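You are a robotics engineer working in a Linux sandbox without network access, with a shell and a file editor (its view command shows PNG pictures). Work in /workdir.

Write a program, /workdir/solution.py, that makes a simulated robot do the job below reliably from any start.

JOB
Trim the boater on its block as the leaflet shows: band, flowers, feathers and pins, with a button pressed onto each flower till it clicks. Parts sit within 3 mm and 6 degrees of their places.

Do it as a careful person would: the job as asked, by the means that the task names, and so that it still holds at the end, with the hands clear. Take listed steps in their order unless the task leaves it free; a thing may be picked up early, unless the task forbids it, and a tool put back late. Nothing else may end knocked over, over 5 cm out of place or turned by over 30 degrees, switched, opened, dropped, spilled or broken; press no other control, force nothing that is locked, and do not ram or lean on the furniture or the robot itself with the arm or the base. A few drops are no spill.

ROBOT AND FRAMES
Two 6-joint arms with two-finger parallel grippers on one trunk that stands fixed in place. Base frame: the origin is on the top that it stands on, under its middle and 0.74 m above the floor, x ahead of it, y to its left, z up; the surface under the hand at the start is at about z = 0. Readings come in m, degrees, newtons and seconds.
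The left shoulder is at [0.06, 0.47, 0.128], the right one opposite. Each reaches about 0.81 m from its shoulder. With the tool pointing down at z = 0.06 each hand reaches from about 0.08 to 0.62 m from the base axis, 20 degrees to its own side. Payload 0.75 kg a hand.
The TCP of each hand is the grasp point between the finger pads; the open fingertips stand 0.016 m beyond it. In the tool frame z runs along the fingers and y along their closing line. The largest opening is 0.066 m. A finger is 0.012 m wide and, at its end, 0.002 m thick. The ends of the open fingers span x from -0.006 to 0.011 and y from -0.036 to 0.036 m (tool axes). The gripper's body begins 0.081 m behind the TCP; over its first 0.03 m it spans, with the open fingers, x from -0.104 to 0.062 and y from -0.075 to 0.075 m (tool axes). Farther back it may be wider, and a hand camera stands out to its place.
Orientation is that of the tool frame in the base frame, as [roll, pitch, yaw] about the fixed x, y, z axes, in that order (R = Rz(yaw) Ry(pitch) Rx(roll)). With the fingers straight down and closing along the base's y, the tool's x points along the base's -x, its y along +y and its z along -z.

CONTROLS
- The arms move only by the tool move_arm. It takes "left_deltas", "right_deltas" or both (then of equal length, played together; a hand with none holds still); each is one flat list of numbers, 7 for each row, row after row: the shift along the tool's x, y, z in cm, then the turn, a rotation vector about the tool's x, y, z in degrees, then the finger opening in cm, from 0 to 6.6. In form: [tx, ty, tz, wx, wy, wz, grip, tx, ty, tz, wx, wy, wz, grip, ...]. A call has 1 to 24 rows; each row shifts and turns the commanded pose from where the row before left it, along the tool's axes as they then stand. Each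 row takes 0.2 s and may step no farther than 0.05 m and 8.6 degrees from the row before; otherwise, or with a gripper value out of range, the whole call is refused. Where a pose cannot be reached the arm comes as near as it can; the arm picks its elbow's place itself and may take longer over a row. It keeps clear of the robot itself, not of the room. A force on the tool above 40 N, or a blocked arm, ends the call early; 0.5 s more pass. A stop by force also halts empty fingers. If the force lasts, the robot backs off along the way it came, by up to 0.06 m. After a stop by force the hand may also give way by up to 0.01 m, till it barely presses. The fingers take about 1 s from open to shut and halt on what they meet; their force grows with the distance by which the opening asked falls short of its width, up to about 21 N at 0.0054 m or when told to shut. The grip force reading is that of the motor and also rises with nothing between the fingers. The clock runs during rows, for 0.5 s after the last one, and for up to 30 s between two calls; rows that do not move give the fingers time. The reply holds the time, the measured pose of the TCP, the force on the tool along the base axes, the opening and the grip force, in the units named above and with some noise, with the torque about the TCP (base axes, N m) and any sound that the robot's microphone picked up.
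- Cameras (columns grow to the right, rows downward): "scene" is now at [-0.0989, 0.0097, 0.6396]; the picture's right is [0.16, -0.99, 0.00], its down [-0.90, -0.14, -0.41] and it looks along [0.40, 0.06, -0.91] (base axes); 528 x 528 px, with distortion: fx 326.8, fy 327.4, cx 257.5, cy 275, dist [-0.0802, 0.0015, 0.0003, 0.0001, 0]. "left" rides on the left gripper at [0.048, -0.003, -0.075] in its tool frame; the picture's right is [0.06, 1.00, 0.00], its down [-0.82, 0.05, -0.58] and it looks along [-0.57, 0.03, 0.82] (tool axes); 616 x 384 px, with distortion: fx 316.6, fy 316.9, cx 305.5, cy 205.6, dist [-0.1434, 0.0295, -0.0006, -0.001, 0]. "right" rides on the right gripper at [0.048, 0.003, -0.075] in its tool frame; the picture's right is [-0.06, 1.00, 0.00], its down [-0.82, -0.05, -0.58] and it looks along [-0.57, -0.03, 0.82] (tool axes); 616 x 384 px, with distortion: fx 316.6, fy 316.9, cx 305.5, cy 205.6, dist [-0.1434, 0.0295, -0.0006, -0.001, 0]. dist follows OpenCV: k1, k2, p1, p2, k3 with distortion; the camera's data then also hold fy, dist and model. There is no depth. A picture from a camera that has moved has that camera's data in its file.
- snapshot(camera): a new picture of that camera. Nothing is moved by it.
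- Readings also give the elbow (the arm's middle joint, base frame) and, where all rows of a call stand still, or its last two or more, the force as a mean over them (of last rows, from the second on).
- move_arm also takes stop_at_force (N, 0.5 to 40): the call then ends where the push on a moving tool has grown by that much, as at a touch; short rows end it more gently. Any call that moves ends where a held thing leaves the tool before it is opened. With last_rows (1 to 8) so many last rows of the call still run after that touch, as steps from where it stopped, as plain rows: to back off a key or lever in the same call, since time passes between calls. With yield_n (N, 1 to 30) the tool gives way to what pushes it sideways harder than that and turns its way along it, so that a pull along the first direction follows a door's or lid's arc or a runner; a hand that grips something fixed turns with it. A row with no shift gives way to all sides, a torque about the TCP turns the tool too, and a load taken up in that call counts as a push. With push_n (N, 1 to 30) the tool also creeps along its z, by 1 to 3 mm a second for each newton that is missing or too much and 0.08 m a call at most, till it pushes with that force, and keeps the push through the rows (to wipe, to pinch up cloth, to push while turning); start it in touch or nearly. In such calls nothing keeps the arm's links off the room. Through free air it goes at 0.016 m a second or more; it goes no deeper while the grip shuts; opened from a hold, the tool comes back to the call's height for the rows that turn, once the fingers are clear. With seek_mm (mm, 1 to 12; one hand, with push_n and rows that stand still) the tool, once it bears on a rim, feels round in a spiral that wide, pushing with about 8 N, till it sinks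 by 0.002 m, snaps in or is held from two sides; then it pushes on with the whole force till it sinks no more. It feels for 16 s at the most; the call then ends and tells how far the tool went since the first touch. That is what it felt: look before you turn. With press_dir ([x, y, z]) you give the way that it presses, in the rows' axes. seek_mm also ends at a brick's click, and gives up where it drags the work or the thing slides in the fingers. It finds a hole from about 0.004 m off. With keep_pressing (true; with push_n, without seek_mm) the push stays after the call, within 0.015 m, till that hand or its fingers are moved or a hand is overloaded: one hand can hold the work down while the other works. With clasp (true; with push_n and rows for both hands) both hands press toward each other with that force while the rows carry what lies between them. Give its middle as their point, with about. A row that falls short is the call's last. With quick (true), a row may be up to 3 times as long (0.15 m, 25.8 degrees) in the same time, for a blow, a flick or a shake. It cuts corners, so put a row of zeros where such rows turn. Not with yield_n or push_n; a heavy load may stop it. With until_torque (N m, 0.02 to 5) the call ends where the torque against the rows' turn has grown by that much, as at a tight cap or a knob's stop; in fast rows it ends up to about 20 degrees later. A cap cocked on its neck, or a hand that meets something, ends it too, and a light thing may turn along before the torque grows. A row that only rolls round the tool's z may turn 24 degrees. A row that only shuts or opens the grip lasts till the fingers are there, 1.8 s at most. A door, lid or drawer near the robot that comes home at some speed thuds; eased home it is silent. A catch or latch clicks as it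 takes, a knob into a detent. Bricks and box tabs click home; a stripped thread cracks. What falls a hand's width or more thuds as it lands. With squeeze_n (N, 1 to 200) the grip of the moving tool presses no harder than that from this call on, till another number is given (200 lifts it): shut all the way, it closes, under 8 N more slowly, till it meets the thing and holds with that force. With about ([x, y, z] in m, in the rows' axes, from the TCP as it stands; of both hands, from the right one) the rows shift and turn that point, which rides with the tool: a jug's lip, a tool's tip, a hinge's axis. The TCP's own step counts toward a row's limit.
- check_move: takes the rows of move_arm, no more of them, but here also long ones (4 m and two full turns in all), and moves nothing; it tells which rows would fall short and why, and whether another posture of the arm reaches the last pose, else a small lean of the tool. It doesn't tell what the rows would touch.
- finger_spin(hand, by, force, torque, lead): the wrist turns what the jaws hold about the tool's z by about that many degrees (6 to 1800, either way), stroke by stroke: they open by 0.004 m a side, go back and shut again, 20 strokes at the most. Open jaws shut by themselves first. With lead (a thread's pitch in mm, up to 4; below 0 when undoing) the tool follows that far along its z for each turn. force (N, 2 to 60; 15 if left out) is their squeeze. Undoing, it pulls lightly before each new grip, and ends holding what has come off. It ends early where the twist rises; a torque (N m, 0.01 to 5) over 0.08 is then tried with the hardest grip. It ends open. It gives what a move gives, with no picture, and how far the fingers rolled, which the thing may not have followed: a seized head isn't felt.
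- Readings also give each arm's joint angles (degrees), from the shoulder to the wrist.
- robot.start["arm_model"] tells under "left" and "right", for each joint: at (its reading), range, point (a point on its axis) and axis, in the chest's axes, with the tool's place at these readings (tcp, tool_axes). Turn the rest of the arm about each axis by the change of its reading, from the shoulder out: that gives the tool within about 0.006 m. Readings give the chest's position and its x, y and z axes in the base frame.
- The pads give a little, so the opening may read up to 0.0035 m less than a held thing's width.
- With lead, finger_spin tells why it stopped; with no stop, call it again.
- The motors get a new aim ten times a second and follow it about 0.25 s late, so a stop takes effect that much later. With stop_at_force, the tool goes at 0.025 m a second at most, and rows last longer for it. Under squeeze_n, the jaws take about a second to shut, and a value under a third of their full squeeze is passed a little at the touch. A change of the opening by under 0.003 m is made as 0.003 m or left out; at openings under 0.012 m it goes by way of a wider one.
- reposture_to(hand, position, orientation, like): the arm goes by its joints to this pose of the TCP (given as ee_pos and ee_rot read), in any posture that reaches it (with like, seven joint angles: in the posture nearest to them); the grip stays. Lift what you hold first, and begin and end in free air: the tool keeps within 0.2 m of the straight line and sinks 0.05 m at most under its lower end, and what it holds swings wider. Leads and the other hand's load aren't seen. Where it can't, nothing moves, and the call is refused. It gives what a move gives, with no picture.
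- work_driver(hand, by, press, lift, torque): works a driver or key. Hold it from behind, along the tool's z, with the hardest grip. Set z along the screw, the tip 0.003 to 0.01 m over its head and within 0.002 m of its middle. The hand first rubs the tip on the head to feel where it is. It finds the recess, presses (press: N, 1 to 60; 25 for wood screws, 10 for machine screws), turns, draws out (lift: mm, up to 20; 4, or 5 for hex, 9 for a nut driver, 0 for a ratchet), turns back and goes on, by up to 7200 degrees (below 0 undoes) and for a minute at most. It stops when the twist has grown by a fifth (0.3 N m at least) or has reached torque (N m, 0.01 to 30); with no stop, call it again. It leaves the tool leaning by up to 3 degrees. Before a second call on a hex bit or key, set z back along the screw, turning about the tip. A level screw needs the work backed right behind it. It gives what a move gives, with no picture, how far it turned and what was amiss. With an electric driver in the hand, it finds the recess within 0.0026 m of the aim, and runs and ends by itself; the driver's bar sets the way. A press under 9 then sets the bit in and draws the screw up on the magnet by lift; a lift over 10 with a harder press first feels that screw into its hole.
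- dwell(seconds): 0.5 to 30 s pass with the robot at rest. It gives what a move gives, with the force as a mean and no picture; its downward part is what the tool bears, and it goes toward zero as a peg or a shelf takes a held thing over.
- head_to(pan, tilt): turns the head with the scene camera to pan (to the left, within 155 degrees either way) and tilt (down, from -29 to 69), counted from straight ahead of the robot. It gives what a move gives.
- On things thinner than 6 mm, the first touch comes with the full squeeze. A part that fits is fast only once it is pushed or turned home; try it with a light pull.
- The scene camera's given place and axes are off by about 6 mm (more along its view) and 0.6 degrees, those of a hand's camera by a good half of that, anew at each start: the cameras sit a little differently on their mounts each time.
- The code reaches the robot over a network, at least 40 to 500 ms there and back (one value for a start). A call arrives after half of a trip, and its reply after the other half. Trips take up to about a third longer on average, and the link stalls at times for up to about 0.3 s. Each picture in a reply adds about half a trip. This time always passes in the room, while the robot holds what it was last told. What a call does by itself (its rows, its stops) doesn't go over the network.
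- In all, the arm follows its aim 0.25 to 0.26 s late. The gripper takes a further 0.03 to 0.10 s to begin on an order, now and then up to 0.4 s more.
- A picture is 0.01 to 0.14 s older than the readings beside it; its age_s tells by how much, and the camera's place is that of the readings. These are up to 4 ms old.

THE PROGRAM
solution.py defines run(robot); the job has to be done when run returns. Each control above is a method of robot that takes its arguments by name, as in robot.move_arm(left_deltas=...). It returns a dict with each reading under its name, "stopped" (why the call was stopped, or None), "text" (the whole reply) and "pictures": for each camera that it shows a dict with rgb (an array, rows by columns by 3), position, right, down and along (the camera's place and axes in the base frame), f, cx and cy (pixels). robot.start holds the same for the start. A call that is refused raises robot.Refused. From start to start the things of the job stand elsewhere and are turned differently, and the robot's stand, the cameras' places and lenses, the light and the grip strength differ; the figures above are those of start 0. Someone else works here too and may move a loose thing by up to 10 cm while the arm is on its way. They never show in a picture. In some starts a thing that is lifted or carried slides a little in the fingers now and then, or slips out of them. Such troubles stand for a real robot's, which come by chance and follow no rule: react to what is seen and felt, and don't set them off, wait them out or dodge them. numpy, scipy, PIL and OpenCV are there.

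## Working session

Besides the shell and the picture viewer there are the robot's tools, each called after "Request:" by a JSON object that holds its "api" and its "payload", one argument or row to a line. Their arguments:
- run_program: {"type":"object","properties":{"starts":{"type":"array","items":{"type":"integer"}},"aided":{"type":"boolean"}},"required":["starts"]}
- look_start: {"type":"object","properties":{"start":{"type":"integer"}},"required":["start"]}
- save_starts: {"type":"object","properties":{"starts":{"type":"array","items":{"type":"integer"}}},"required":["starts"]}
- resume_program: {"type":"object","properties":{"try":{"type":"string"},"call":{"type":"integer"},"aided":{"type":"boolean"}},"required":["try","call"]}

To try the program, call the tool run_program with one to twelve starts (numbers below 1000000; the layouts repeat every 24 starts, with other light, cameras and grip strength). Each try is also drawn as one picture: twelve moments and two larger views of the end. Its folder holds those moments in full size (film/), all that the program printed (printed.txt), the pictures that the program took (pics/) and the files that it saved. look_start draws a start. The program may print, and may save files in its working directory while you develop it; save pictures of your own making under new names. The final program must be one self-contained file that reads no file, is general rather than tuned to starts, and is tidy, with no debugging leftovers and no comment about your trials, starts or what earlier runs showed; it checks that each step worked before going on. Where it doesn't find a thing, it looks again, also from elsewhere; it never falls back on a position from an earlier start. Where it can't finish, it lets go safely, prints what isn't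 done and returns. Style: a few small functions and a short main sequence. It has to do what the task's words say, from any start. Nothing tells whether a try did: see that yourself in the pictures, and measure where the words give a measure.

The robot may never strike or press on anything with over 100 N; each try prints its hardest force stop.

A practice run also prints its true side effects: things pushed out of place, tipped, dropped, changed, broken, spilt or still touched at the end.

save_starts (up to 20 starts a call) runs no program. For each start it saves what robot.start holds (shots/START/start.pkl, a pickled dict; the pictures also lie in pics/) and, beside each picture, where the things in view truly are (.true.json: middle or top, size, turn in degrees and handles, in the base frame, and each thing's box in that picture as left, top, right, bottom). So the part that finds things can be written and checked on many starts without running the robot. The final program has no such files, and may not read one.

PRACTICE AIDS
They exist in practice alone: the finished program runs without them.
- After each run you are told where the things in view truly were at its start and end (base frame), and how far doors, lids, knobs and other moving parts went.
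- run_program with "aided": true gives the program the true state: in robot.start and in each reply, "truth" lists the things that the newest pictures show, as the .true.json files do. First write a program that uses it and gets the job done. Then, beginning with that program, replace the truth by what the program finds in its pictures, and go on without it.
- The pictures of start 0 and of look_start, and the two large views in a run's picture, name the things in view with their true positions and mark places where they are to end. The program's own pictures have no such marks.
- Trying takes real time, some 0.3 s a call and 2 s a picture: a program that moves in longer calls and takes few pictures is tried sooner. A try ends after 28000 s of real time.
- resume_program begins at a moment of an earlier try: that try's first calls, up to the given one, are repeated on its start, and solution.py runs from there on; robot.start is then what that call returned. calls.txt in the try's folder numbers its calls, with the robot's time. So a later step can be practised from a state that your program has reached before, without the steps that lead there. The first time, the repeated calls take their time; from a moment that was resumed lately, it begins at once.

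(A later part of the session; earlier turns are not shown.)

```bash
cd /workdir; cat src/h_work.py; cat dev/hook.py dev/mk.sh
```

```text
# ---------------------------------------------------------------- looking

IN_HAND = np.array([1.5, 0.5, 1.5, 2, 4, 2])      # spread of a part's pose about the pads
SLIDE = np.array([5, 0.5, 5, 2, 10, 2])           # what it may slide on the way
NUDGE = (0.7, 0.7, 0.1, 0.1, 0.1, 1)              # what a touch may move the hat and its band
SIGHT = PADS @ turn('y', -28)                     # its z is the camera's line of sight to the pads
ILLUSION = np.array([0, 0, 4, 5, 5, 0])           # what that camera may mistake about a slim part


def survey(cell, view):
    """Search a view for whatever is not located. The head's view renews all that lies on the table."""
    search, hat, holder = Survey(cell, view), cell['hat'], cell['holder']
    loose = [t for t in cell.things.values() if isinstance(t, Part) and t.kind.search and not t.carrier]
    if view.camera is None:
        for thing in loose + [holder]:
            thing.forget()
        if not hat.located() or cell.see(view, hat) < 0.5:
            hat.forget()
    for thing, find in ((hat, search.hat), (holder, search.holder)):
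        if not thing.located():
            find(thing)
    if hat.located():
        for easel in [t for t in cell.things.values() if t.shape is EASEL and cell.room is None]:
            search.easel(easel)
        for part in loose:
            if not part.located():
                part.kind.search(search, part)
        if view.camera is None:
            cell.room = search.room()


def all_views(cell):
    """Views of the table: from the head, then from the hands, round the hat and farther out."""
    for pan in (0, 35, -35, 0):
        yield cell.snapshot(pan)
    for radius, tilt in ((130, 30), (280, 0)) if cell['hat'].located() else ():
        for angle in (180, 240, 290, 340, 120, 70, 20):
            point = place(cell['hat'].pose() @ turn('z', angle) @ shift(radius))
            try:
                yield view_from(cell.arms, point, 260, angle + 180, tilt)
            except Trouble:
                continue


def find(thing):
    for view in all_views(thing.cell):
        survey(thing.cell, view)
        if thing.located():
            thing.seen = True
            return
    raise Trouble(f'the {thing.name} is not to be seen')


def calibrate(arm):
    """Learn an arm's errors from its camera's views of its own fingertips and of the hat."""
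    cell, hat, side = arm.cell, arm.cell['hat'], SIDE[arm.side]
    for yaw, tilt, distance in ((-50, 15, 300), (10, 10, 270), (-100, 30, 250)):
        view = view_from([arm], place(hat.pose()) + (0, 0, 35), distance, yaw * side, tilt)
        covers, view.covers = view.covers, []
        fit(cell.belief, view, finger_shape(arm.width), arm.pose, 0.6)
        view.covers = covers
        cell.see(view, hat, 0.6)


def see_hat(view, part):
    cell, hat = part.cell, part.cell['hat']
    marks = [t for t in cell.things.values() if t.carrier is hat and t is not part and t.kind.period]
    return max(cell.see(view, thing, 0.55) for thing in [hat] + marks[::-1])


def take_bearings(arm, part):
    """A picture, in which the hat and the other parts on it are found; say how well they showed."""
    view = arm.snapshot()
    return view, see_hat(view, part)


def glance(arm, part, least=0.45):
    """Refine the belief with a picture of a part; say if it showed."""
    return arm.cell.see(take_bearings(arm, part)[0], part, least) >= least


def check_hold(arm, part):
    """See how a part sits in the fingers, as it may have slid; say if the hat showed too."""
    if not holds(arm, part.grip):
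        raise Trouble(f'the {part.name} has slipped')
    if part.kind.tip and not part.grip.sets:
        return False
    belief, (view, bearings) = part.belief, take_bearings(arm, part)
    view.pose = lambda: arm.pose() @ SIGHT @ from_step(belief['illusion']) @ inv(SIGHT) @ arm.mount()

    def refit(sigma, keep, least):
        belief.fade('illusion', ILLUSION * part.slim)
        before = belief.mean.copy(), belief.cov.copy()
        belief.fade(part.name, part.spread(sigma), keep)
        share = arm.cell.see(view, part, least)
        if share < least:
            belief.mean, belief.cov = before
        return share

    share = refit(IN_HAND, 0.7, 0.7)
    clearly = max(0.6, share + 0.15)
    if share < 0.7 and part.grip.sets and refit(SLIDE, 0, clearly) >= clearly:
        part.put(part.local(), part.spread(IN_HAND), arm, PADS)
        refit(IN_HAND, 1, 0.45)
    elif 0.45 <= share < 0.7:
        refit(IN_HAND, 0.7, 0.45)
    return bearings > 0.4


def first_look(arm, part):
    """Make sure of a part, and of what stands close by it, before reaching for it."""
    cell, view = arm.cell, arm.snapshot()
    cell.see(view, cell['hat'], 0.55)
    if part.carrier:
        cell.see(view, part.carrier, 0.55)
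        share = cell.see(view, part)
    else:
        yaws = {360: (-12, -6, 0, 6, 12), 60: (0, 20, 40), 0: (0,)}[part.kind.period]
        share = cell.match(view, part, part.pose() @ turn('z', yaws), standing(5, 20 / len(yaws)))
    if share < 0.5:
        raise Gone(part)
    for other in cell.things.values():
        if isinstance(other, Part) and other is not part and other.located() and not other.carrier:
            if norm(place(other.pose() - part.pose())) < 90:
                cell.see(view, other, 0.6)


def at_rest(view, part, least):
    """Find a part near where it was let go; say if it showed. A feather may lean to its curved side,
    and a flower may have spun."""
    T, seat, shares = part.spot if part.carrier is part.seat else part.local(), part.carrier, []
    guesses = (T @ turn('x', (0, -4.3)) if part.kind is KINDS['feather'] else
               T @ turn('z', range(0, 60, 12)) if part.kind is KINDS['flower'] else [T])
    for guess in guesses:
        part.rest(guess, seat)
        shares.append(part.cell.see(view, part, 2))
    part.rest(guesses[np.argmax(shares)], seat)
    return part.cell.see(view, part, least) >= least


def inspect(part):
    """Have a close look at a part that was last seen near its place, from one side after another."""
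    cell = part.cell
    inward = np.degrees(np.arctan2(*place(cell['hat'].pose() - part.pose())[1::-1]))
    yaw, distance = (-40, 270) if part is cell['band'] else (inward / 4, 190)
    nudged(cell)
    for aside in (0, 50, -50):
        view = view_from(cell.arms, place(part.pose()), distance, yaw + aside, 30)
        see_hat(view, part)
        part.seen = at_rest(view, part, 0.6)
        if part.seen:
            return
    raise Gone(part)


class Gone(Trouble):
    """A part is not where it was believed to be."""

    def __init__(self, part):
        super().__init__(f'the {part.name} is not where it was')
        part.cell.doubts.append(place(part.pose()))
        (part.carrier if part.carrier is part.cell['holder'] else part).forget()


# ---------------------------------------------------------------- handling

def holds(arm, grip):
    return 0.45 * grip.width < arm.width + 1 < grip.width + 5


def back_off(arm, way=STANDOFF):
    arm.line(arm.pose() @ shift(0, 0, -10), 4, rest=0, push=0)
    arm.line(arm.pose() @ shift(0, 0, 10 - way), 15)


def close_on(arm, part, grip, tool, pose=None):
    """From the standoff, bring the fingers round a part, or round another pose of it, and shut them."""
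    def target(back=0):
        return (pose or part.pose)() @ tool @ shift(0, 0, -back)

    arm.line(target(24), 12)
    if not glance(arm, part, 0.35) and not pose:
        back_off(arm)
        raise Gone(part)
    there = arm.descend(target(), within=0.8, along=target()[:3, 2]) < 4
    if there:
        arm.grip(0, squeeze_n=grip.squeeze)
    if not (there and holds(arm, grip)):
        arm.grip(grip.opening)
        back_off(arm)
        raise Trouble(f'the fingers missed the {part.name}')
    held = inv(arm.pose()) @ target() @ inv(grip.tool)
    held[1, 3] -= (held @ grip.tool @ PADS)[1, 3]
    part.grip, part.fumbled = grip, False
    part.put(held, part.spread(IN_HAND), arm, PADS)


def pick(part):
    rest, seen = onward(part, ways_to_set(part)), None
    for _ in range(3):
        _, arm, grip, tool = choose_grip(part, rest)
        standoff = part.pose() @ tool @ shift(0, 0, -STANDOFF)
        if arm is seen and norm(to_step(inv(arm.pose()) @ standoff)) < 25:
            break
        arm.other().park()
        arm.opening = grip.opening
        arm.travel(standoff)
        first_look(arm, part)
        seen = arm
    arm.opening, seated = grip.opening, part.carrier
    close_on(arm, part, grip, tool)
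    if seated:
        arm.line(shift(0, 0, part.kind.entry + 5) @ arm.pose(), 4, push=0)
        arm.line(shift(0, 0, 30) @ arm.pose())
    else:
        back_off(arm)
    check_hold(arm, part)


def lower(arm, part, goal, entry, drop):
    """Bring a held part to `drop` above goal(); it slips into something for the last `entry` millimetres.
    A shaft that lands on the rim is tried nearer and farther, which is what the camera judges worst."""
    def tool(height, farther=0):
        T = shift(0, 0, height) @ goal() @ inv(part.local())
        sight = (T @ SIGHT)[:2, 2]
        return shift(*farther * sight / norm(sight)) @ T

    def reach(height, within, stride=6):
        tip = apply(part.local(), [(0, 0, part.kind.tip)])[0]
        arrived = arm.descend(tool(height, farther), tip, within, 2 if height > drop else 1.2, stride) < 4
        if height < entry:
            nudged(part.cell)
        look(height)
        return arrived

    def look(height):
        if not check_hold(arm, part) and height > entry > 0:
            find(part.cell['hat'])
            raise Trouble('the hat was not where it was believed')

    arm.other().park()
    arm.travel(tool(entry + 35))
    nudged(part.cell)
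    look(entry + 35)
    stages = [height for height in (22, 8) if drop + 3 < height < entry - 10] + [drop]
    for farther in (0, 0, 2.2, -2.2) if part.kind.tip else (0, 0):
        reach(entry + 11, 2, 12)
        if reach(entry + 4, 0.5) and all(reach(height, 1.2) for height in stages):
            off = place(part.pose() - goal())
            if off[2] < drop + 3.5 and (norm(off[:2]) < 2.5 or part.kind.tip):
                return
        arm.line(shift(0, 0, max(tool(entry + 18)[2, 3] - arm.pose()[2, 3], 5)) @ arm.pose(), 4, push=0)
        check_hold(arm, part)
    part.fumbled = not part.kind.tip
    raise Trouble(f'the {part.name} does not go home')


def nudged(cell):
    for name in ('hat', 'band'):
        cell.belief.loosen(name, NUDGE)


def let_go(arm, part, T, seat):
    """Ease the fingers off a part that should now come to the pose T on its seat, and check it."""
    arm.grip(0, squeeze_n=2)
    arm.grip(min(part.grip.opening, arm.width + 12))
    part.rest(T, seat)
    part.settings, part.seen = part.settings + (seat is part.seat), False
    nudged(part.cell)
    back_off(arm, 60)
    part.seen = at_rest(take_bearings(arm, part)[0], part, 0.5)


def straighten(part):
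    """Line up a part that is twisted or leans in its place, by a pinch where it should be."""
    _, arm, grip, tool = cheapest(ways_to_hold(part, part.goal(), 1, part.cell.arms, part.kind.rights),
                                  f'straighten the {part.name}')
    arm.other().park()
    arm.opening = grip.opening
    arm.travel(part.goal() @ tool @ shift(0, 0, -STANDOFF))
    glance(arm, part)
    close_on(arm, part, grip, tool, part.goal)
    let_go(arm, part, part.spot, part.seat)


def hand_over(giver, part):
    giver.other().park()
    _, taker, grip, meeting = choose_meeting(giver, part)
    giver.travel(meeting @ inv(part.local()))
    check_hold(giver, part)
    taker.opening = grip.opening
    taker.travel(part.pose() @ grip.tool @ shift(0, 0, -STANDOFF))
    if not glance(taker, part):
        part.belief.loosen(part.name, SLIDE)
        if not glance(taker, part):
            raise Trouble(f'the {taker.side} hand does not see the {part.name}')
    close_on(taker, part, grip, grip.tool)
    giver.grip(giver.width + 20)
    back_off(giver)


def set_down(arm, part):
    spot = choose_relay(arm, part)
    lower(arm, part, lambda: spot, 0, 1.5)
    let_go(arm, part, spot, None)


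def deliver(part):
    """Put a held part in its place, or pass it on toward a better grip."""
    arm, settings = part.holder(), ways_to_set(part)
    way, least = next((way, least) for way, least in zip(settings, onward(part, settings))
                      if way.arm is arm and way.grip is part.grip)
    if way.cost <= min(least + 2, HOPELESS) and not part.fumbled:
        spot = part.spot @ way.tool @ inv(part.grip.tool)
        lower(arm, part, lambda: part.seat.pose() @ spot, part.kind.entry, part.kind.drop)
        let_go(arm, part, spot, part.seat)
    elif part.kind.tip:
        hand_over(arm, part)
    else:
        set_down(arm, part)


def press(button):
    """Bear down on a button with the shut fingertips, harder and harder, till it clicks."""
    cell, choices = button.cell, []
    tips = shift(3, 0, 16)
    tilts = np.repeat((0, 12, 24), 12)
    tools = np.array([hand_pose((0, 0, BUTTON_TOP), 30 * k, tilt) @ inv(tips) for k, tilt in enumerate(tilts)])
    for arm in cell.arms:
        poses = np.array([shift(0, 0, height) @ button.goal() @ tools for height in (0, 40)])
        costs = strain(arm, poses, 0, cell.bodies(*cell.arms, button)).max(0) + tilts / 8
        choices.append(Choice(costs.min(), arm, None, tools[costs.argmin()]))
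    _, arm, _, tool = cheapest(choices, f'press the {button.name}')
    arm.other().park()
    arm.opening = 0
    arm.travel(shift(0, 0, 30) @ button.goal() @ tool)
    arm.grip(0, squeeze_n=200)
    glance(arm, button)
    arm.descend(shift(0, 0, 3) @ button.goal() @ tool, place(tips))
    start, clicks = arm.aim(button.goal() @ tool), cell.clicks
    for force in range(10, 46, 5):
        arm.follow([start], push=force)
        if cell.clicks > clicks:
            break
    arm.line(shift(0, 0, 40) @ arm.pose(), 5, push=0)
    nudged(cell)
    if cell.clicks == clicks:
        raise Trouble(f'the {button.name} did not click')


# ---------------------------------------------------------------- the job

def recover(part):
    """After a trouble: note if a part was lost, trust it no more unseen, and get the hands clear."""
    arm = part.holder()
    if arm:
        arm.grip(0, squeeze_n=part.grip.squeeze)
    if arm and not holds(arm, part.grip):
        if norm(place(part.pose() - part.goal())) < 70:
            part.rest(part.spot, part.seat)
        else:
            part.forget()
    elif part.located() and not part.carrier:
        part.cell.doubts += [place(part.pose())] * (part.troubles > 1)
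        part.forget()
    part.seen = part.carrier is part.cell['holder']
    for arm in part.cell.arms:
        if arm.pose()[2, 3] < 130:
            arm.line(shift(0, 0, 40) @ arm.pose(), 5, push=0)


def next_step(part, clicked):
    """What brings a part nearer to being attached, or None if it is."""
    if not part.cell['hat'].located():
        return lambda part: find(part.cell['hat'])
    if part.holder():
        return deliver
    if clicked:
        return None
    if not part.located():
        return find
    if not part.seen:
        return inspect
    if not part.sits():
        return straighten if part.kind.rights and part.sits(10, 45) else pick
    return press if part.kind is KINDS['button'] else None


def attach(part):
    """Bring a part to its place from wherever it is; say whether that worked."""
    clicks, failed = part.cell.clicks, False
    part.seen &= not part.settings
    for _ in range(40):
        try:
            if failed:
                recover(part)
            step, failed = next_step(part, part.kind is KINDS['button'] and part.cell.clicks > clicks), False
            if step is None:
                return True
            step(part)
        except (Trouble, part.cell.robot.Refused) as trouble:
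            print(f'{trouble}; trying again')
            part.troubles, failed = part.troubles + 1, True
            if part.troubles > 7:
                break
    return False


def withdraw(arm):
    """Leave what a hand still holds on the table, and get the hand clear."""
    with suppress(Trouble, arm.cell.robot.Refused):
        if arm.load():
            set_down(arm, arm.load())
    with suppress(Trouble, arm.cell.robot.Refused):
        arm.opening = arm.opening if arm.load() else 66
        arm.park()


def run(robot):
    cell = Cell(robot)
    parts = leaflet(cell)
    try:
        find(cell['hat'])
        for arm in cell.arms[::-1]:
            calibrate(arm)
        survey(cell, cell.snapshot())
        while parts and attach(parts[0]):
            parts.pop(0)
    except (Trouble, robot.Refused) as trouble:
        print(trouble)
    for arm in cell.arms:
        withdraw(arm)
    print('Not done: ' + ', '.join(dict.fromkeys(part.name for part in parts)) if parts else 'The boater is trimmed.')

# ======== development hooks
import pickle, os, sys, time as _time, traceback
np.set_printoptions(precision=1, suppress=True, linewidth=200)
LOG=[];SHOTS=[];SPY=None;CELL=None
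def say(*a): LOG.append('[%d] '%SPY.n+' '.join(str(x) for x in a))
_print=print
def print(*a): say('PRINT',*a);_print('[%d]'%SPY.n,*a)
class Spy:
    def __init__(s, robot): s.r=robot; s.start=robot.start; s.Refused=robot.Refused; s.log=[]; s.n=0; s.hat=None; s.truth=robot.start.get('truth'); s.last=robot.start
    def __getattr__(s, name):
        f=getattr(s.r,name)
        def call(**kw):
            out=f(**kw); s.n+=1
            if out.get('truth'):
                s.truth=out['truth'];s.hat=([t for t in s.truth if 'boater' in t['name']] or [s.hat])[0]
                if s.hat and s.hat not in s.truth: s.truth=s.truth+[s.hat]
            if 'time' in out: s.last=out
            s.log.append((s.n,name,kw,{k:v for k,v in out.items() if k not in ('pictures','text')}))
            extra=[l for l in out['text'].split('\n') if not l.startswith(('time','left','right','chest','head','taken','truth','stops so far'))]+[k+': '+str(v) for k,v in out.items() if 'out of reach' in k]
            if out.get('stopped') or (extra and name!='check_move' and name!='snapshot'): say('  !!',name,(out.get('stopped') or '')[:90] or ' | '.join(extra)[:200])
            return out
        return call
def true(t):
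    key={'hat':'boater'}.get(t.name,t.name.replace(' flower',' felt') if t.name.endswith('flower') else t.name if 'feather' in t.name else t.name.split()[-1])
    c=[x for x in SPY.truth or [] if (key in x['name'] if key!='pin' else 'hat pin' in x['name'])]
    if t.located(): c.sort(key=lambda x:norm(np.array(x['centre'])*1e3-place(t.pose())))
    return (np.array(c[0]['centre'])*1e3,c[0]['yaw'],c[0]['tilt']) if c else ()
def where(t):
    if not t.located(): return t.name+' ?'
    T=t.pose();return '%s %s yaw %.1f tilt %.1f'%(t.name,place(T),heading(T),np.degrees(np.arccos(min(T[2,2],1))))+(' TRUE %s %s %s'%true(t) if true(t) else '')
def shot(v):
    SHOTS.append(dict(n=SPY.n,side=v.camera.side if v.camera else 'scene',view=v,fits=[],cam=v.pose(),covers=v.covers));v.shot=SHOTS[-1];return v
def wrap_(owner,name,after):
    f=getattr(owner,name) if owner else globals().get(name)
    if f is None: return
    def g(*a,**k):
        out=f(*a,**k);after(out,*a,**k);return out
    setattr(owner,name,g) if owner else globals().__setitem__(name,g)
wrap_(Arm,'snapshot',lambda v,*a:shot(v));wrap_(Cell,'head_view',lambda v,*a:shot(v))
def _cell(out,c,r):
    global CELL;CELL=c
wrap_(Cell,'__init__',_cell)
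_fit=fit
def fit(belief,view,shape,pose,least=0.5,hidden=None):
    T0=inv(view.pose())@pose(); s=_fit(belief,view,shape,pose,least,hidden)
    if hasattr(view,'shot') and least<2:
        view.shot['fits'].append(dict(shape=[tuple(l) for l in shape],before=T0,after=inv(view.pose())@pose(),share=s,least=least,world=pose())); view.shot['cam']=view.pose()
    return s
def fits():
    return ' '.join('%.2f(%.1f)'%(f['share'],norm(place(f['after']-f['before']))) for f in SHOTS[-1]['fits'])
gi=lambda p,g:[k for k,x in enumerate(p.kind.grips) if x is g][0]
wrap_(None,'survey',lambda o,c,v:say('survey',*[t.name.split()[0][:3]+t.name.split()[-1][0]+('(%d,%d)'%tuple(t.pose()[:2,3]) if t.located() else '?') for t in c.things.values() if not t.carrier]))
wrap_(None,'calibrate',lambda o,a:say('calibrated',a.side,[' '.join('%.2f'%f['share'] for f in s['fits']) for s in SHOTS[-3:]],a.belief[a.side]))
wrap_(None,'glance',lambda o,a,p,*r:say('   glance',a.side[0],fits(),where(p)))
wrap_(None,'check_hold',lambda o,a,p:say('   hold',a.side[0],fits(),where(p),'| in hand',to_step(p.grip.tool@p.local()),'w%.1f'%a.width))
wrap_(None,'at_rest',lambda o,v,p,l:say('   rest',fits(),where(p),'off',to_step(inv(p.goal())@p.pose()) if p.carrier else ''))
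wrap_(None,'inspect',lambda o,p:say(' inspected',p.name,p.sits()))
wrap_(None,'straighten',lambda o,p:say(' straightened',p.name,p.sits()))
wrap_(None,'first_look',lambda o,a,p:say('   first',a.side[0],fits(),where(p)))
wrap_(None,'choose_grip',lambda o,p,r:say('GRIP',p.name,o.arm.side,gi(p,o.grip),'%.1f'%o.cost))
wrap_(None,'choose_meeting',lambda o,a,p:say(' meeting',gi(p,o.grip),'%.1f'%o.cost,place(o.tool),heading(o.tool)))
wrap_(None,'choose_relay',lambda o,a,p:say(' relay',place(o)))
wrap_(None,'close_on',lambda o,a,p,*r:say(' closed %.1f'%a.width,to_step(p.grip.tool@p.local())))
wrap_(Arm,'descend',lambda o,a,T,*r,**k:say('   descend left %.1f'%o,to_step(inv(T)@a.pose()),SPY.last[a.side+'_wrist_force']))
wrap_(None,'let_go',lambda o,a,p,*r:say(' let go','hat',*true(CELL['hat']),'band',*true(CELL['band'])))
wrap_(None,'press',lambda o,p:say(' pressed'))
def judge():
    hat=true(CELL['hat'])
    if not hat: return
    H=shift(*hat[0][:2])@turn('z',hat[1]+90);out=['hat yaw %d'%(hat[1]+90)]
    MID={'band':(3.5,0,13),'flower':(0,0,5.5),'button':(0,0,7),'pin':(0,0,10.3),'feather':(0,2.7,41.5)}
    for p in CELL.things.values():
        if isinstance(p,Part) and p.grip and true(p):
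            G=H@(p.spot if p.seat is CELL['hat'] else CELL['band'].spot@p.spot);c,yaw,tilt=true(p)
            d=c-apply(G,[MID[p.name.split()[-1]]])[0];y=wrap(yaw-heading(G),p.kind.period) if p.kind.period else 0
            out.append('%s%s %.0f,%.0f,%.0f y%.0f t%d%s'%(p.name[0],p.name.split()[-1][:2],*d,y,tilt,' BAD' if norm(d)>3 or np.hypot(y,tilt)>6 else ''))
    print(' | '.join(out))
_run=run
def run(robot):
    global SPY;SPY=spy=Spy(robot);t0=_time.process_time()
    try:
        _run(spy)
        if spy.truth: CELL.snapshot();judge()
    except Exception: print(traceback.format_exc()[-1200:])
    print('calls',spy.n,'pictures',len(SHOTS),'time',spy.last['time'],'cpu %.0f'%(_time.process_time()-t0))
    for s in SHOTS:
        v=s.pop('view'); s.update(focus=v.focus,middle=v.middle,dist=v.dist,jpg=cv2.imencode('.jpg',v.rgb.astype(np.uint8),[1,97,cv2.IMWRITE_JPEG_SAMPLING_FACTOR,cv2.IMWRITE_JPEG_SAMPLING_FACTOR_444])[1])
    pickle.dump(dict(log=spy.log,shots=SHOTS,start={k:v for k,v in robot.start.items() if k!='pictures'}),open('dump.pk','wb'));open('log.txt','w').write('\n'.join(LOG)+'\n')
#!/bin/bash
# development build; "final" leaves the hooks out
cd /workdir
python3 - "$@" <<'P'
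import glob,sys
text='\n\n\n'.join(open(f).read().strip('\n') for f in sorted(glob.glob('src/[a-z]_*.py')))+'\n'
for extra in sys.argv[1:]:
    if extra!='final': text+='\n'+open(extra).read()
if 'final' not in sys.argv: text+=open('dev/hook.py').read()
open('solution.py','w').write(text)
P
```

```bash
cd /workdir; ls runs | tail -20; ls runs/028_start108; cat runs/028_start108/printed.txt; tail -30 runs/028_start108/calls.txt | cut -c1-200; ls runs/028_start108/pics | tail -20; for s in 59 61 100 103 105 106 107; do tail -1 runs/028_start$s/printed.txt; done
```

```text
026_start50
026_start58
026_start59
026_start61
027_start100
027_start101
027_start102
027_start103
027_start104
027_start50
027_start59
027_start61
028_start100
028_start103
028_start105
028_start106
028_start107
028_start108
028_start59
028_start61
calls.txt
film
film.png
pics
printed.txt
solution.py
[226] the red flower's button is not where it was; trying again
[423] the blue flower's button is not where it was; trying again
[457] the blue flower's button is not where it was; trying again
[512] the blue flower's button is not to be seen; trying again
[569] the blue flower's button is not to be seen; trying again
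[603] the blue flower's button is not where it was; trying again
[658] the blue flower's button is not to be seen; trying again
[715] the blue flower's button is not to be seen; trying again
716 1546.7 s move_arm
717 1552.3 s move_arm
718 1554.1 s move_arm
719 1554.3 s snapshot
720 1557.6 s head_to
721 1557.9 s snapshot
722 1561.6 s head_to
723 1561.8 s snapshot
724 1565.1 s head_to
725 1565.3 s snapshot
726 1573.0 s move_arm
727 1574.6 s move_arm
728 1574.9 s snapshot
729 1578.7 s move_arm
730 1578.9 s snapshot
731 1584.2 s move_arm
732 1584.4 s snapshot
733 1587.1 s move_arm
734 1587.4 s snapshot
735 1592.5 s move_arm
736 1598.0 s move_arm
737 1598.2 s snapshot
738 1602.5 s move_arm
739 1602.8 s snapshot
740 1605.1 s move_arm
741 1607.5 s move_arm
742 1609.5 s move_arm
743 1609.7 s snapshot
744 1612.5 s move_arm
745 1619.1 s move_arm
779_scene.json
779_scene.png
781_scene.json
781_scene.png
783_scene.json
783_scene.png
786_right.json
786_right.png
788_right.json
788_right.png
790_right.json
790_right.png
792_right.json
792_right.png
795_left.json
795_left.png
797_left.json
797_left.png
801_left.json
801_left.png
[728] calls 728 pictures 152 time 1341.5 cpu 144
[300] calls 300 pictures 85 time 573.6 cpu 105
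[811] calls 811 pictures 191 time 1353.2 cpu 143
[781] calls 781 pictures 172 time 1492.2 cpu 148
[712] calls 712 pictures 152 time 1309.7 cpu 135
[727] calls 727 pictures 148 time 1433.9 cpu 138
[744] calls 744 pictures 154 time 1474.4 cpu 144
```

```bash
cd /workdir; cat runs/028_start100/printed.txt; awk -F'[][]' -v a=300 -v b=530 '$2>=a&&$2<=b' runs/028_start100/log.txt | cut -c1-230
```

```text
[124] the yellow flower is not where it was; trying again
[366] the red flower's button does not go home; trying again
[437] the red flower's button does not go home; trying again
[521] the red flower's button did not click; trying again
[526] there is no way to take the red flower's button; trying again
[533] the red flower's button is not where it was; trying again
[636] the red flower's button does not go home; trying again
[705] the red flower's button does not go home; trying again
[788] the red flower's button does not go home; trying again
[810] Not done: red flower's button, yellow flower, yellow flower's button, pink flower, pink flower's button, blue flower, blue flower's button, band, first pin, second pin, green feather, purple feather
[811] hat yaw 2 | bba 1,-3,0 y-2 t0 | rfl -0,-0,0 y5 t0 | yfl -0,0,0 y0 t0 | pfl -1,-0,0 y-1 t0 | bfl -1,-1,0 y0 t0 | rbu -157,-222,-37 y0 t0 BAD
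[811] calls 811 pictures 191 time 1353.2 cpu 143
[301]    descend left 1.9 [-0.9  0.2 -1.9 -0.2  0.1 -0.2] [0.1, 2.6, 3.6]
[302]    hold r 0.30(0.0) 0.62(3.9) 0.17(0.0) 0.00(0.0) 0.00(0.0) 0.41(0.0) 1.00(1.2) red flower's button [125.1  -8.8  14.4] yaw 90.3 tilt 0.1 TRUE [120. -18.  24.] 71.0 1 | in hand [ 1.  -0.1  0.3 -0.2 -0.6  0.1] w16.3
[307]    descend left -0.2 [-0.7 -0.   0.3  0.   0.3 -0. ] [0.3, 5.4, -0.5]
[308]    hold r 0.05(0.0) 1.00(0.3) 0.16(0.0) 0.00(0.0) 0.00(0.0) 0.31(0.0) 0.97(0.9) red flower's button [124.9  -9.8   3.5] yaw 90.0 tilt 0.3 TRUE [120. -19.  13.] 70.0 0 | in hand [ 1.  -0.   0.1 -0.2 -0.6  0.1] w16.3
[310]    descend left 0.2 [ 0.5 -0.6 -0.2  0.2  0.6 -0.2] [0.5, 0.7, 1.5]
[311]    hold r 0.17(0.0) 1.00(0.6) 0.10(0.0) 0.00(0.0) 0.00(0.0) 0.17(0.0) 1.00(0.8) red flower's button [125.6 -11.2   1.4] yaw 90.2 tilt 0.6 TRUE [121. -20.  11.] 70.0 0 | in hand [ 1.  -0.1  0.2 -0.2 -0.6  0.1] w16.3
[316]    rest 0.60(3.6) 0.54(0.0) 0.00(0.0) 0.29(0.0) 0.20(0.0) 0.00(0.0) 1.00(1.1) red flower's button [124.7 -11.   -0.4] yaw 90.0 tilt 0.0 TRUE [120. -19.   7.] 72.0 0 off 
[316]  let go hat [343. 120.  55.] -90.0 0 band [342. 114.  38.] -89.0 0
[316] GRIP red flower's button left 0 3.9
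[321]    first l 1.00(0.4) 1.00(2.4) red flower's button [123.8 -13.2  -0.4] yaw 65.2 tilt 0.0 TRUE [120. -19.   7.] 72.0 0
[321] GRIP red flower's button left 0 3.3
[323]    glance l 0.00(0.0) 0.00(0.0) 0.00(0.0) 0.00(0.0) 0.00(0.0) 0.00(0.0) 0.95(0.2) red flower's button [123.8 -13.1  -0.4] yaw 64.8 tilt 0.0 TRUE [120. -19.   7.] 72.0 0
[329]    descend left -1.3 [ 0.2 -0.3  1.3  0.   0.1  0.1] [0.3, -5.7, 1.8]
[330]  closed 16.3 [ 0.4  0.   1.6  0.  -0.1  0.1]
[333]    hold l 1.00(1.1) 0.00(0.0) 0.00(0.0) 0.00(0.0) 0.00(0.0) 0.00(0.0) 1.00(0.4) red flower's button [124.7 -12.   63.2] yaw -85.1 tilt 0.6 TRUE [121. -19.  70.] 72.0 0 | in hand [ 0.4 -0.   1.6  0.  -0.1  0.1] w16.3
[337]    hold l 0.97(1.2) 0.00(0.0) 0.00(0.0) 0.88(0.6) 0.93(0.7) 0.98(0.2) 0.97(0.5) red flower's button [287.3 216.9  78.8] yaw -61.1 tilt 0.3 TRUE [285. 209.  87.] 97.0 0 | in hand [ 0.2 -0.1  1.4  0.  -0.1  0.1] w16.3
[341]    descend left -0.0 [ 0.4 -0.3  0.1  0.2  0.4 -0.1] [1.3, -1.7, 2.7]
[342]    hold l 0.89(0.4) 0.11(0.0) 0.00(0.0) 0.84(0.5) 0.89(0.2) 0.94(0.1) 0.96(1.2) red flower's button [283.9 216.3  55.2] yaw -59.5 tilt 0.3 TRUE [282. 209.  63.] 98.0 0 | in hand [ 0.5 -0.   1.8  0.  -0.1  0.1] w16.3
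[346]    descend left -0.8 [ 0.   0.2  0.8 -0.4 -0.   0.3] [-1.7, 2.6, -1.3]
[347]    hold l 0.85(0.3) 0.12(0.0) 0.00(0.0) 0.82(0.3) 0.85(0.2) 0.93(0.1) 0.96(0.2) red flower's button [284.4 216.3  47.3] yaw -59.9 tilt 0.7 TRUE [282. 209.  55.] 98.0 1 | in hand [ 0.5  0.1  1.7  0.  -0.1  0.1] w16.3
[350]    descend left -0.9 [ 0.2 -0.7  0.9 -0.1  0.2 -0.1] [0.9, -0.7, 4.9]
[351]    hold l 0.75(0.7) 0.06(0.0) 0.00(0.0) 0.48(0.0) 0.32(0.0) 0.93(0.4) 0.79(0.7) red flower's button [282.9 216.2  36.8] yaw -59.6 tilt 0.4 TRUE [281. 208.  45.] 98.0 0 | in hand [ 0.1 -0.3  1.5  0.  -0.1  0.1] w16.3
[353]    hold l 0.86(0.7) 0.00(0.0) 0.00(0.0) 0.34(0.0) 0.29(0.0) 1.00(0.5) 0.96(0.7) red flower's button [284.1 215.6  62.5] yaw -59.6 tilt 0.4 TRUE [282. 208.  70.] 98.0 0 | in hand [ 0.5 -0.   1.7  0.  -0.1  0.1] w16.3
[356]    descend left -0.4 [ 0.1  0.4  0.4  0.2 -0.1  0.1] [1.3, -1.3, 2.1]
[357]    hold l 0.89(0.8) 0.07(0.0) 0.00(0.0) 0.35(0.0) 0.28(0.0) 1.00(0.2) 0.93(1.9) red flower's button [288.2 219.5  54.4] yaw -62.9 tilt 0.3 TRUE [286. 212.  62.] 95.0 0 | in hand [ 0.6 -0.2  1.9  0.  -0.1  0.1] w16.3
[359]    descend left -0.0 [ 0.1  0.1  0.   0.1  0.1 -0.1] [1.0, -1.4, 2.9]
[360]    hold l 0.88(0.5) 0.03(0.0) 0.00(0.0) 0.35(0.0) 0.23(0.0) 0.92(0.1) 0.89(0.8) red flower's button [288.8 219.9  47.2] yaw -62.6 tilt 0.2 TRUE [287. 212.  55.] 95.0 0 | in hand [ 0.6 -0.1  1.7  0.  -0.1  0.1] w16.3
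[363]    descend left 6.7 [-1.   0.7 -6.7 -0.1 -0.5 -0. ] [-0.8, 0.1, 5.7]
[364]    hold l 0.88(0.7) 0.03(0.0) 0.00(0.0) 0.31(0.0) 0.26(0.0) 0.79(0.3) 0.96(0.8) red flower's button [289.7 218.8  43.6] yaw -62.7 tilt 0.8 TRUE [288. 212.  51.] 95.0 1 | in hand [ 0.6  0.   1.6  0.  -0.1  0.1] w16.3
[366]    hold l 0.84(0.3) 0.00(0.0) 0.00(0.0) 0.30(0.0) 0.21(0.0) 0.91(0.4) 0.96(0.9) red flower's button [290.4 218.4  60.9] yaw -62.8 tilt 0.9 TRUE [288. 211.  68.] 95.0 1 | in hand [ 0.7 -0.   1.6  0.  -0.1  0.1] w16.3
[366] PRINT the red flower's button does not go home; trying again
[368]  relay [125.  -10.5   0. ]
[372]    hold l 0.00(0.0) 0.00(0.0) 0.00(0.0) 0.00(0.0) 0.00(0.0) 0.00(0.0) 1.00(0.7) red flower's button [126.4 -10.1  32.1] yaw -89.8 tilt 0.7 TRUE [123. -17.  39.] 68.0 2 | in hand [ 0.5 -0.1  1.5  0.  -0.1  0.1] w16.3
[376]    descend left -0.0 [-0.  -0.2  0.   0.1  0.3  0.1] [0.7, -1.7, 3.7]
[377]    hold l 0.00(0.0) 0.00(0.0) 0.00(0.0) 0.00(0.0) 0.00(0.0) 0.00(0.0) 1.00(1.0) red flower's button [124.7 -10.3  11.1] yaw -90.1 tilt 0.3 TRUE [122. -17.  18.] 67.0 1 | in hand [ 0.4 -0.2  1.6  0.  -0.1  0.1] w16.3
[379]    descend left 0.6 [ 0.   0.3 -0.7 -0.2 -0.2 -0. ] [0.5, -2.4, 3.0]
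[380]    hold l 0.00(0.0) 0.00(0.0) 0.00(0.0) 0.00(0.0) 0.00(0.0) 0.00(0.0) 1.00(0.3) red flower's button [125.4 -10.6   4.7] yaw -90.0 tilt 0.3 TRUE [122. -17.  12.] 68.0 1 | in hand [ 0.5 -0.1  1.6  0.  -0.1  0.1] w16.3
[381]    descend left -0.2 [ 0.6  0.5  0.2 -0.2 -0.2 -0.2] [0.3, -2.0, 3.0]
[382]    hold l 0.00(0.0) 0.00(0.0) 0.00(0.0) 0.00(0.0) 0.00(0.0) 0.00(0.0) 1.00(0.8) red flower's button [125.5 -10.    1.4] yaw -89.8 tilt 0.3 TRUE [122. -16.   8.] 68.0 1 | in hand [ 0.5 -0.1  1.7  0.  -0.1  0.1] w16.3
[387]    rest 0.00(0.0) 0.00(0.0) 0.00(0.0) 0.00(0.0) 0.00(0.0) 0.00(0.0) 0.97(1.0) red flower's button [124.6 -10.   -0.1] yaw -90.0 tilt 0.0 TRUE [121. -16.   7.] 69.0 0 off 
[387]  let go hat [343. 120.  55.] -90.0 0 band [342. 115.  38.] -89.0 0
[387] GRIP red flower's button left 0 4.3
[389]    first l 1.00(2.0) 0.97(0.2) red flower's button [124.2 -10.   -0.2] yaw -87.0 tilt 0.0 TRUE [121. -16.   7.] 69.0 0
[389] GRIP red flower's button left 0 4.2
[391]    glance l 0.00(0.0) 0.00(0.0) 0.00(0.0) 0.00(0.0) 0.00(0.0) 0.00(0.0) 0.95(0.1) red flower's button [124.2 -10.   -0.2] yaw -91.8 tilt 0.0 TRUE [121. -16.   7.] 69.0 0
[399]    descend left -1.1 [ 0.   0.2  1.   0.5 -0.4  0.1] [-0.5, -0.1, -0.7]
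[400]  closed 16.3 [0.5 0.1 1.1 0.5 0.2 0.1]
[403]    hold l 0.00(0.0) 0.00(0.0) 0.00(0.0) 0.00(0.0) 0.00(0.0) 0.00(0.0) 1.00(0.9) red flower's button [125.6 -10.2  64.5] yaw -91.9 tilt 1.2 TRUE [122. -17.  72.] 69.0 1 | in hand [0.  0.  0.9 0.5 0.2 0.1] w16.3
[407]    hold l 0.90(2.0) 0.00(0.0) 0.00(0.0) 0.23(0.0) 0.15(0.0) 0.96(1.6) 0.96(0.7) red flower's button [293.1 220.7  80.2] yaw -65.2 tilt 0.4 TRUE [291. 213.  87.] 95.0 0 | in hand [-0.1  0.   0.9  0.5  0.2  0.1] w16.3
[411]    descend left 0.2 [-0.3 -0.6 -0.2  0.6 -0.5 -0.2] [0.4, -1.5, 2.8]
[412]    hold l 0.93(0.3) 0.00(0.0) 0.00(0.0) 0.33(0.0) 0.10(0.0) 0.95(0.2) 0.93(0.9) red flower's button [294.4 222.8  53.3] yaw -66.7 tilt 1.3 TRUE [292. 215.  61.] 94.0 1 | in hand [0.1 0.1 0.9 0.5 0.2 0.1] w16.3
[417]    descend left -0.7 [ 0.6 -0.2  0.7  0.7 -0.2  0.1] [1.1, -1.2, -0.4]
[418]    hold l 0.89(0.2) 0.05(0.0) 0.00(0.0) 0.28(0.0) 0.14(0.0) 1.00(0.1) 1.00(0.3) red flower's button [294.  223.7  45.4] yaw -66.8 tilt 1.1 TRUE [292. 216.  53.] 93.0 1 | in hand [0.1 0.1 0.9 0.5 0.2 0.1] w16.3
[421]    descend left -0.2 [ 0.7 -0.3  0.1  0.8 -0.2 -0.1] [0.3, 1.1, 3.9]
[422]    hold l 0.80(1.7) 0.13(0.0) 0.00(0.0) 0.21(0.0) 0.18(0.0) 1.00(0.2) 0.96(0.6) red flower's button [293.7 223.7  35.7] yaw -66.6 tilt 1.1 TRUE [292. 216.  43.] 94.0 1 | in hand [ 0.  -0.1  1.   0.5  0.2  0.1] w16.3
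[424]    hold l 0.88(0.5) 0.00(0.0) 0.00(0.0) 0.15(0.0) 0.21(0.0) 0.94(0.4) 0.93(2.1) red flower's button [293.5 223.8  59.3] yaw -66.7 tilt 1.1 TRUE [291. 216.  67.] 93.0 1 | in hand [0.3 0.1 0.8 0.5 0.2 0.1] w16.3
[426]    descend left 0.6 [ 1.4  0.  -0.7  0.1  0.   0.2] [1.1, -2.3, 3.6]
[427]    hold l 0.89(0.6) 0.00(0.0) 0.00(0.0) 0.10(0.0) 0.13(0.0) 0.87(0.2) 0.70(0.7) red flower's button [298.7 228.1  53.1] yaw -70.4 tilt 1.1 TRUE [296. 220.  60.] 90.0 1 | in hand [0.2 0.1 0.7 0.5 0.2 0.1] w16.3
[430]    descend left -0.0 [-0.1  0.5  0.   0.2 -0.2 -0.2] [1.1, -0.2, 2.6]
[431]    hold l 0.88(0.2) 0.05(0.0) 0.00(0.0) 0.13(0.0) 0.10(0.0) 0.88(0.1) 1.00(1.9) red flower's button [299.3 226.1  45.3] yaw -70.1 tilt 1.4 TRUE [297. 219.  53.] 90.0 1 | in hand [0.6 0.  0.7 0.5 0.2 0.1] w16.3
[434]    descend left 0.5 [ 0.1  0.6 -0.5  0.4  0.1 -0.4] [2.7, -2.1, 4.0]
[435]    hold l 0.78(0.2) 0.05(0.0) 0.00(0.0) 0.14(0.0) 0.12(0.0) 1.00(0.3) 1.00(2.5) red flower's button [299.2 226.8  35.3] yaw -69.9 tilt 1.1 TRUE [297. 220.  43.] 90.0 1 | in hand [0.6 0.1 0.5 0.5 0.2 0.1] w16.3
[437]    hold l 0.91(0.4) 0.00(0.0) 0.00(0.0) 0.15(0.0) 0.10(0.0) 1.00(0.5) 0.96(2.2) red flower's button [299.  227.1  58.8] yaw -69.9 tilt 1.2 TRUE [296. 220.  66.] 90.0 1 | in hand [0.8 0.1 0.6 0.5 0.2 0.1] w16.3
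[437] PRINT the red flower's button does not go home; trying again
[439]  relay [125.  -10.5   0. ]
[443]    hold l 0.00(0.0) 0.00(0.0) 0.00(0.0) 0.00(0.0) 0.00(0.0) 0.00(0.0) 1.00(1.0) red flower's button [126.1  -8.5  32.9] yaw -90.1 tilt 1.0 TRUE [123. -15.  40.] 70.0 1 | in hand [0.3 0.1 0.5 0.5 0.2 0.1] w16.3
[446]    descend left 1.3 [ 0.8  0.5 -1.3  0.1  0.  -0.1] [0.2, -2.5, 3.8]
[447]    hold l 0.00(0.0) 0.00(0.0) 0.00(0.0) 0.00(0.0) 0.00(0.0) 0.00(0.0) 1.00(0.9) red flower's button [125.4  -9.5  12.4] yaw -89.9 tilt 0.1 TRUE [122. -16.  20.] 70.0 0 | in hand [ 0.1 -0.1  0.7  0.5  0.2  0.1] w16.3
[452]    descend left -0.0 [0.4 0.5 0.  0.3 0.1 0. ] [0.4, -2.7, 0.1]
[453]    hold l 0.00(0.0) 0.00(0.0) 0.00(0.0) 0.00(0.0) 0.00(0.0) 0.00(0.0) 1.00(0.6) red flower's button [125.5 -10.1   4. ] yaw -90.0 tilt 0.3 TRUE [122. -16.  11.] 70.0 1 | in hand [0.1 0.  0.7 0.5 0.2 0.1] w16.3
[454]    descend left 0.6 [ 0.1  0.8 -0.6  0.3 -0.3 -0.3] [0.1, -2.8, 3.3]
[455]    hold l 0.00(0.0) 0.00(0.0) 0.00(0.0) 0.00(0.0) 0.00(0.0) 0.00(0.0) 1.00(1.3) red flower's button [125.7 -10.4   2.3] yaw -89.7 tilt 0.4 TRUE [122. -17.   9.] 70.0 0 | in hand [ 0.1 -0.   0.9  0.5  0.2  0.1] w16.3
[460]    rest 0.00(0.0) 0.00(0.0) 0.00(0.0) 0.00(0.0) 0.00(0.0) 0.00(0.0) 0.97(1.0) red flower's button [125.6 -10.2  -0.1] yaw -90.0 tilt 0.0 TRUE [122. -16.   7.] 71.0 0 off 
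[460]  let go hat [341. 120.  55.] -89.0 0 band [341. 115.  38.] -89.0 0
[460] GRIP red flower's button left 0 4.6
[465]    first l 0.60(3.5) 0.97(0.5) red flower's button [125.1 -10.1  -0.1] yaw -80.5 tilt 0.0 TRUE [122. -16.   7.] 71.0 0
[465] GRIP red flower's button left 0 4.8
[469]    first l 1.00(3.1) 0.97(0.8) red flower's button [124.8  -9.9  -0.2] yaw -51.4 tilt 0.0 TRUE [122. -16.   7.] 71.0 0
[469] GRIP red flower's button left 0 5.2
[471]    glance l 0.00(0.0) 0.00(0.0) 0.00(0.0) 0.00(0.0) 0.00(0.0) 0.00(0.0) 0.92(0.3) red flower's button [124.9  -9.8  -0.2] yaw -62.9 tilt 0.0 TRUE [122. -16.   7.] 71.0 0
[475]    descend left -0.2 [ 0.4 -0.3  0.2 -0.  -0.2  0.1] [0.3, -0.6, 3.8]
[476]  closed 16.3 [ 0.5 -0.   0.5 -0.   0.1  0.1]
[479]    hold l 0.00(0.0) 0.00(0.0) 0.00(0.0) 0.00(0.0) 0.00(0.0) 0.00(0.0) 1.00(0.7) red flower's button [123.1  -8.4  62.4] yaw -92.9 tilt 0.9 TRUE [120. -15.  70.] 71.0 1 | in hand [ 0.5 -0.   0.4 -0.   0.1  0.1] w16.3
[483]    hold l 0.67(3.4) 0.38(0.0) 0.25(0.0) 0.29(0.0) 0.15(0.0) 0.57(0.6) 0.89(1.6) red flower's button [308.1 230.3  78.9] yaw -44.3 tilt 1.4 TRUE [305. 223.  85.] 119.0 1 | in hand [ 0.2  0.   0.4 -0.   0.1  0.1] w16.3
[487]    descend left 1.1 [-0.5 -0.4 -1.1 -0.1 -0.1 -0. ] [0.3, -1.0, 3.3]
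[488]    hold l 0.74(0.4) 0.06(0.0) 0.24(0.0) 0.23(0.0) 0.06(0.0) 0.47(0.0) 0.97(0.5) red flower's button [304.4 228.1  52.4] yaw -43.0 tilt 1.8 TRUE [302. 221.  58.] 120.0 2 | in hand [ 0.3 -0.1  0.5 -0.   0.1  0.1] w16.3
[492]    descend left -0.6 [ 0.2 -0.1  0.6 -0.2 -0.1  0. ] [0.5, -0.6, 1.1]
[493]    hold l 0.68(0.1) 0.33(0.0) 0.14(0.0) 0.23(0.0) 0.10(0.0) 0.31(0.0) 0.86(0.5) red flower's button [304.2 229.1  42.9] yaw -43.2 tilt 1.9 TRUE [302. 221.  49.] 120.0 2 | in hand [ 0.   0.   0.3 -0.1  0.1  0.1] w16.3
[496]    descend left 0.4 [ 0.5 -0.1 -0.5 -0.2 -0.4 -0. ] [0.7, 0.0, 3.8]
[497]    hold l 0.72(0.1) 0.13(0.0) 0.25(0.0) 0.23(0.0) 0.13(0.0) 0.93(0.9) 0.85(0.3) red flower's button [303.5 228.8  33.6] yaw -43.1 tilt 2.3 TRUE [302. 221.  40.] 120.0 2 | in hand [-0.2 -0.7  0.2 -0.1  0.   0.1] w16.3
[502]    rest 0.70(0.7) 0.00(0.0) 0.38(0.0) 0.28(0.0) 0.16(0.0) 0.92(0.5) 0.77(2.1) red flower's button [305.5 228.7  31.6] yaw -12.6 tilt 2.1 TRUE [305. 221.  35.] 126.0 40 off [ 1.6  0.7  0.4 -0.  -0.   0. ]
[502]  let go hat [342. 120.  55.] -88.0 0 band [342. 114.  38.] -88.0 0
[505]    glance l 0.68(0.5) 0.42(0.0) 0.31(0.0) 0.25(0.0) 0.14(0.0) 0.61(0.1) 0.74(0.1) red flower's button [305.5 228.7  31.6] yaw -12.5 tilt 2.1 TRUE [305. 221.  35.] 126.0 40
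[512]    descend left -0.8 [-0.2 -0.   0.8 -0.2 -0.3 -0.1] [0.6, -1.0, -0.4]
[521] PRINT the red flower's button did not click; trying again
[524]    rest 0.87(2.5) 0.32(0.0) 0.32(0.0) 0.27(0.0) 0.32(0.0) 0.87(1.5) 0.85(4.1) red flower's button [303.9 231.8  29.4] yaw -11.7 tilt 2.2 TRUE [305. 223.  32.] 129.0 0 off [-1.1  3.7 -1.  -0.  -0.   0. ]
[524]  inspected red flower's button False
[524] GRIP red flower's button left 0 10.5
[526]    first l 0.86(2.0) 0.84(0.2) 0.68(6.1) red flower's button [306.8 230.9  24.3] yaw -11.6 tilt 2.4 TRUE [305. 223.  32.] 129.0 0
[526] PRINT there is no way to take the red flower's button; trying again
[529]    rest 0.82(1.3) 0.33(0.0) 0.29(0.0) 0.24(0.0) 0.29(0.0) 0.87(0.4) 0.85(4.5) red flower's button [303.6 231.8  28.9] yaw -11.4 tilt 2.3 TRUE [305. 223.  32.] 129.0 0 off [-1.   4.1 -1.  -0.  -0.  -0. ]
[529]  inspected red flower's button False
[529] GRIP red flower's button left 1 13.1
```

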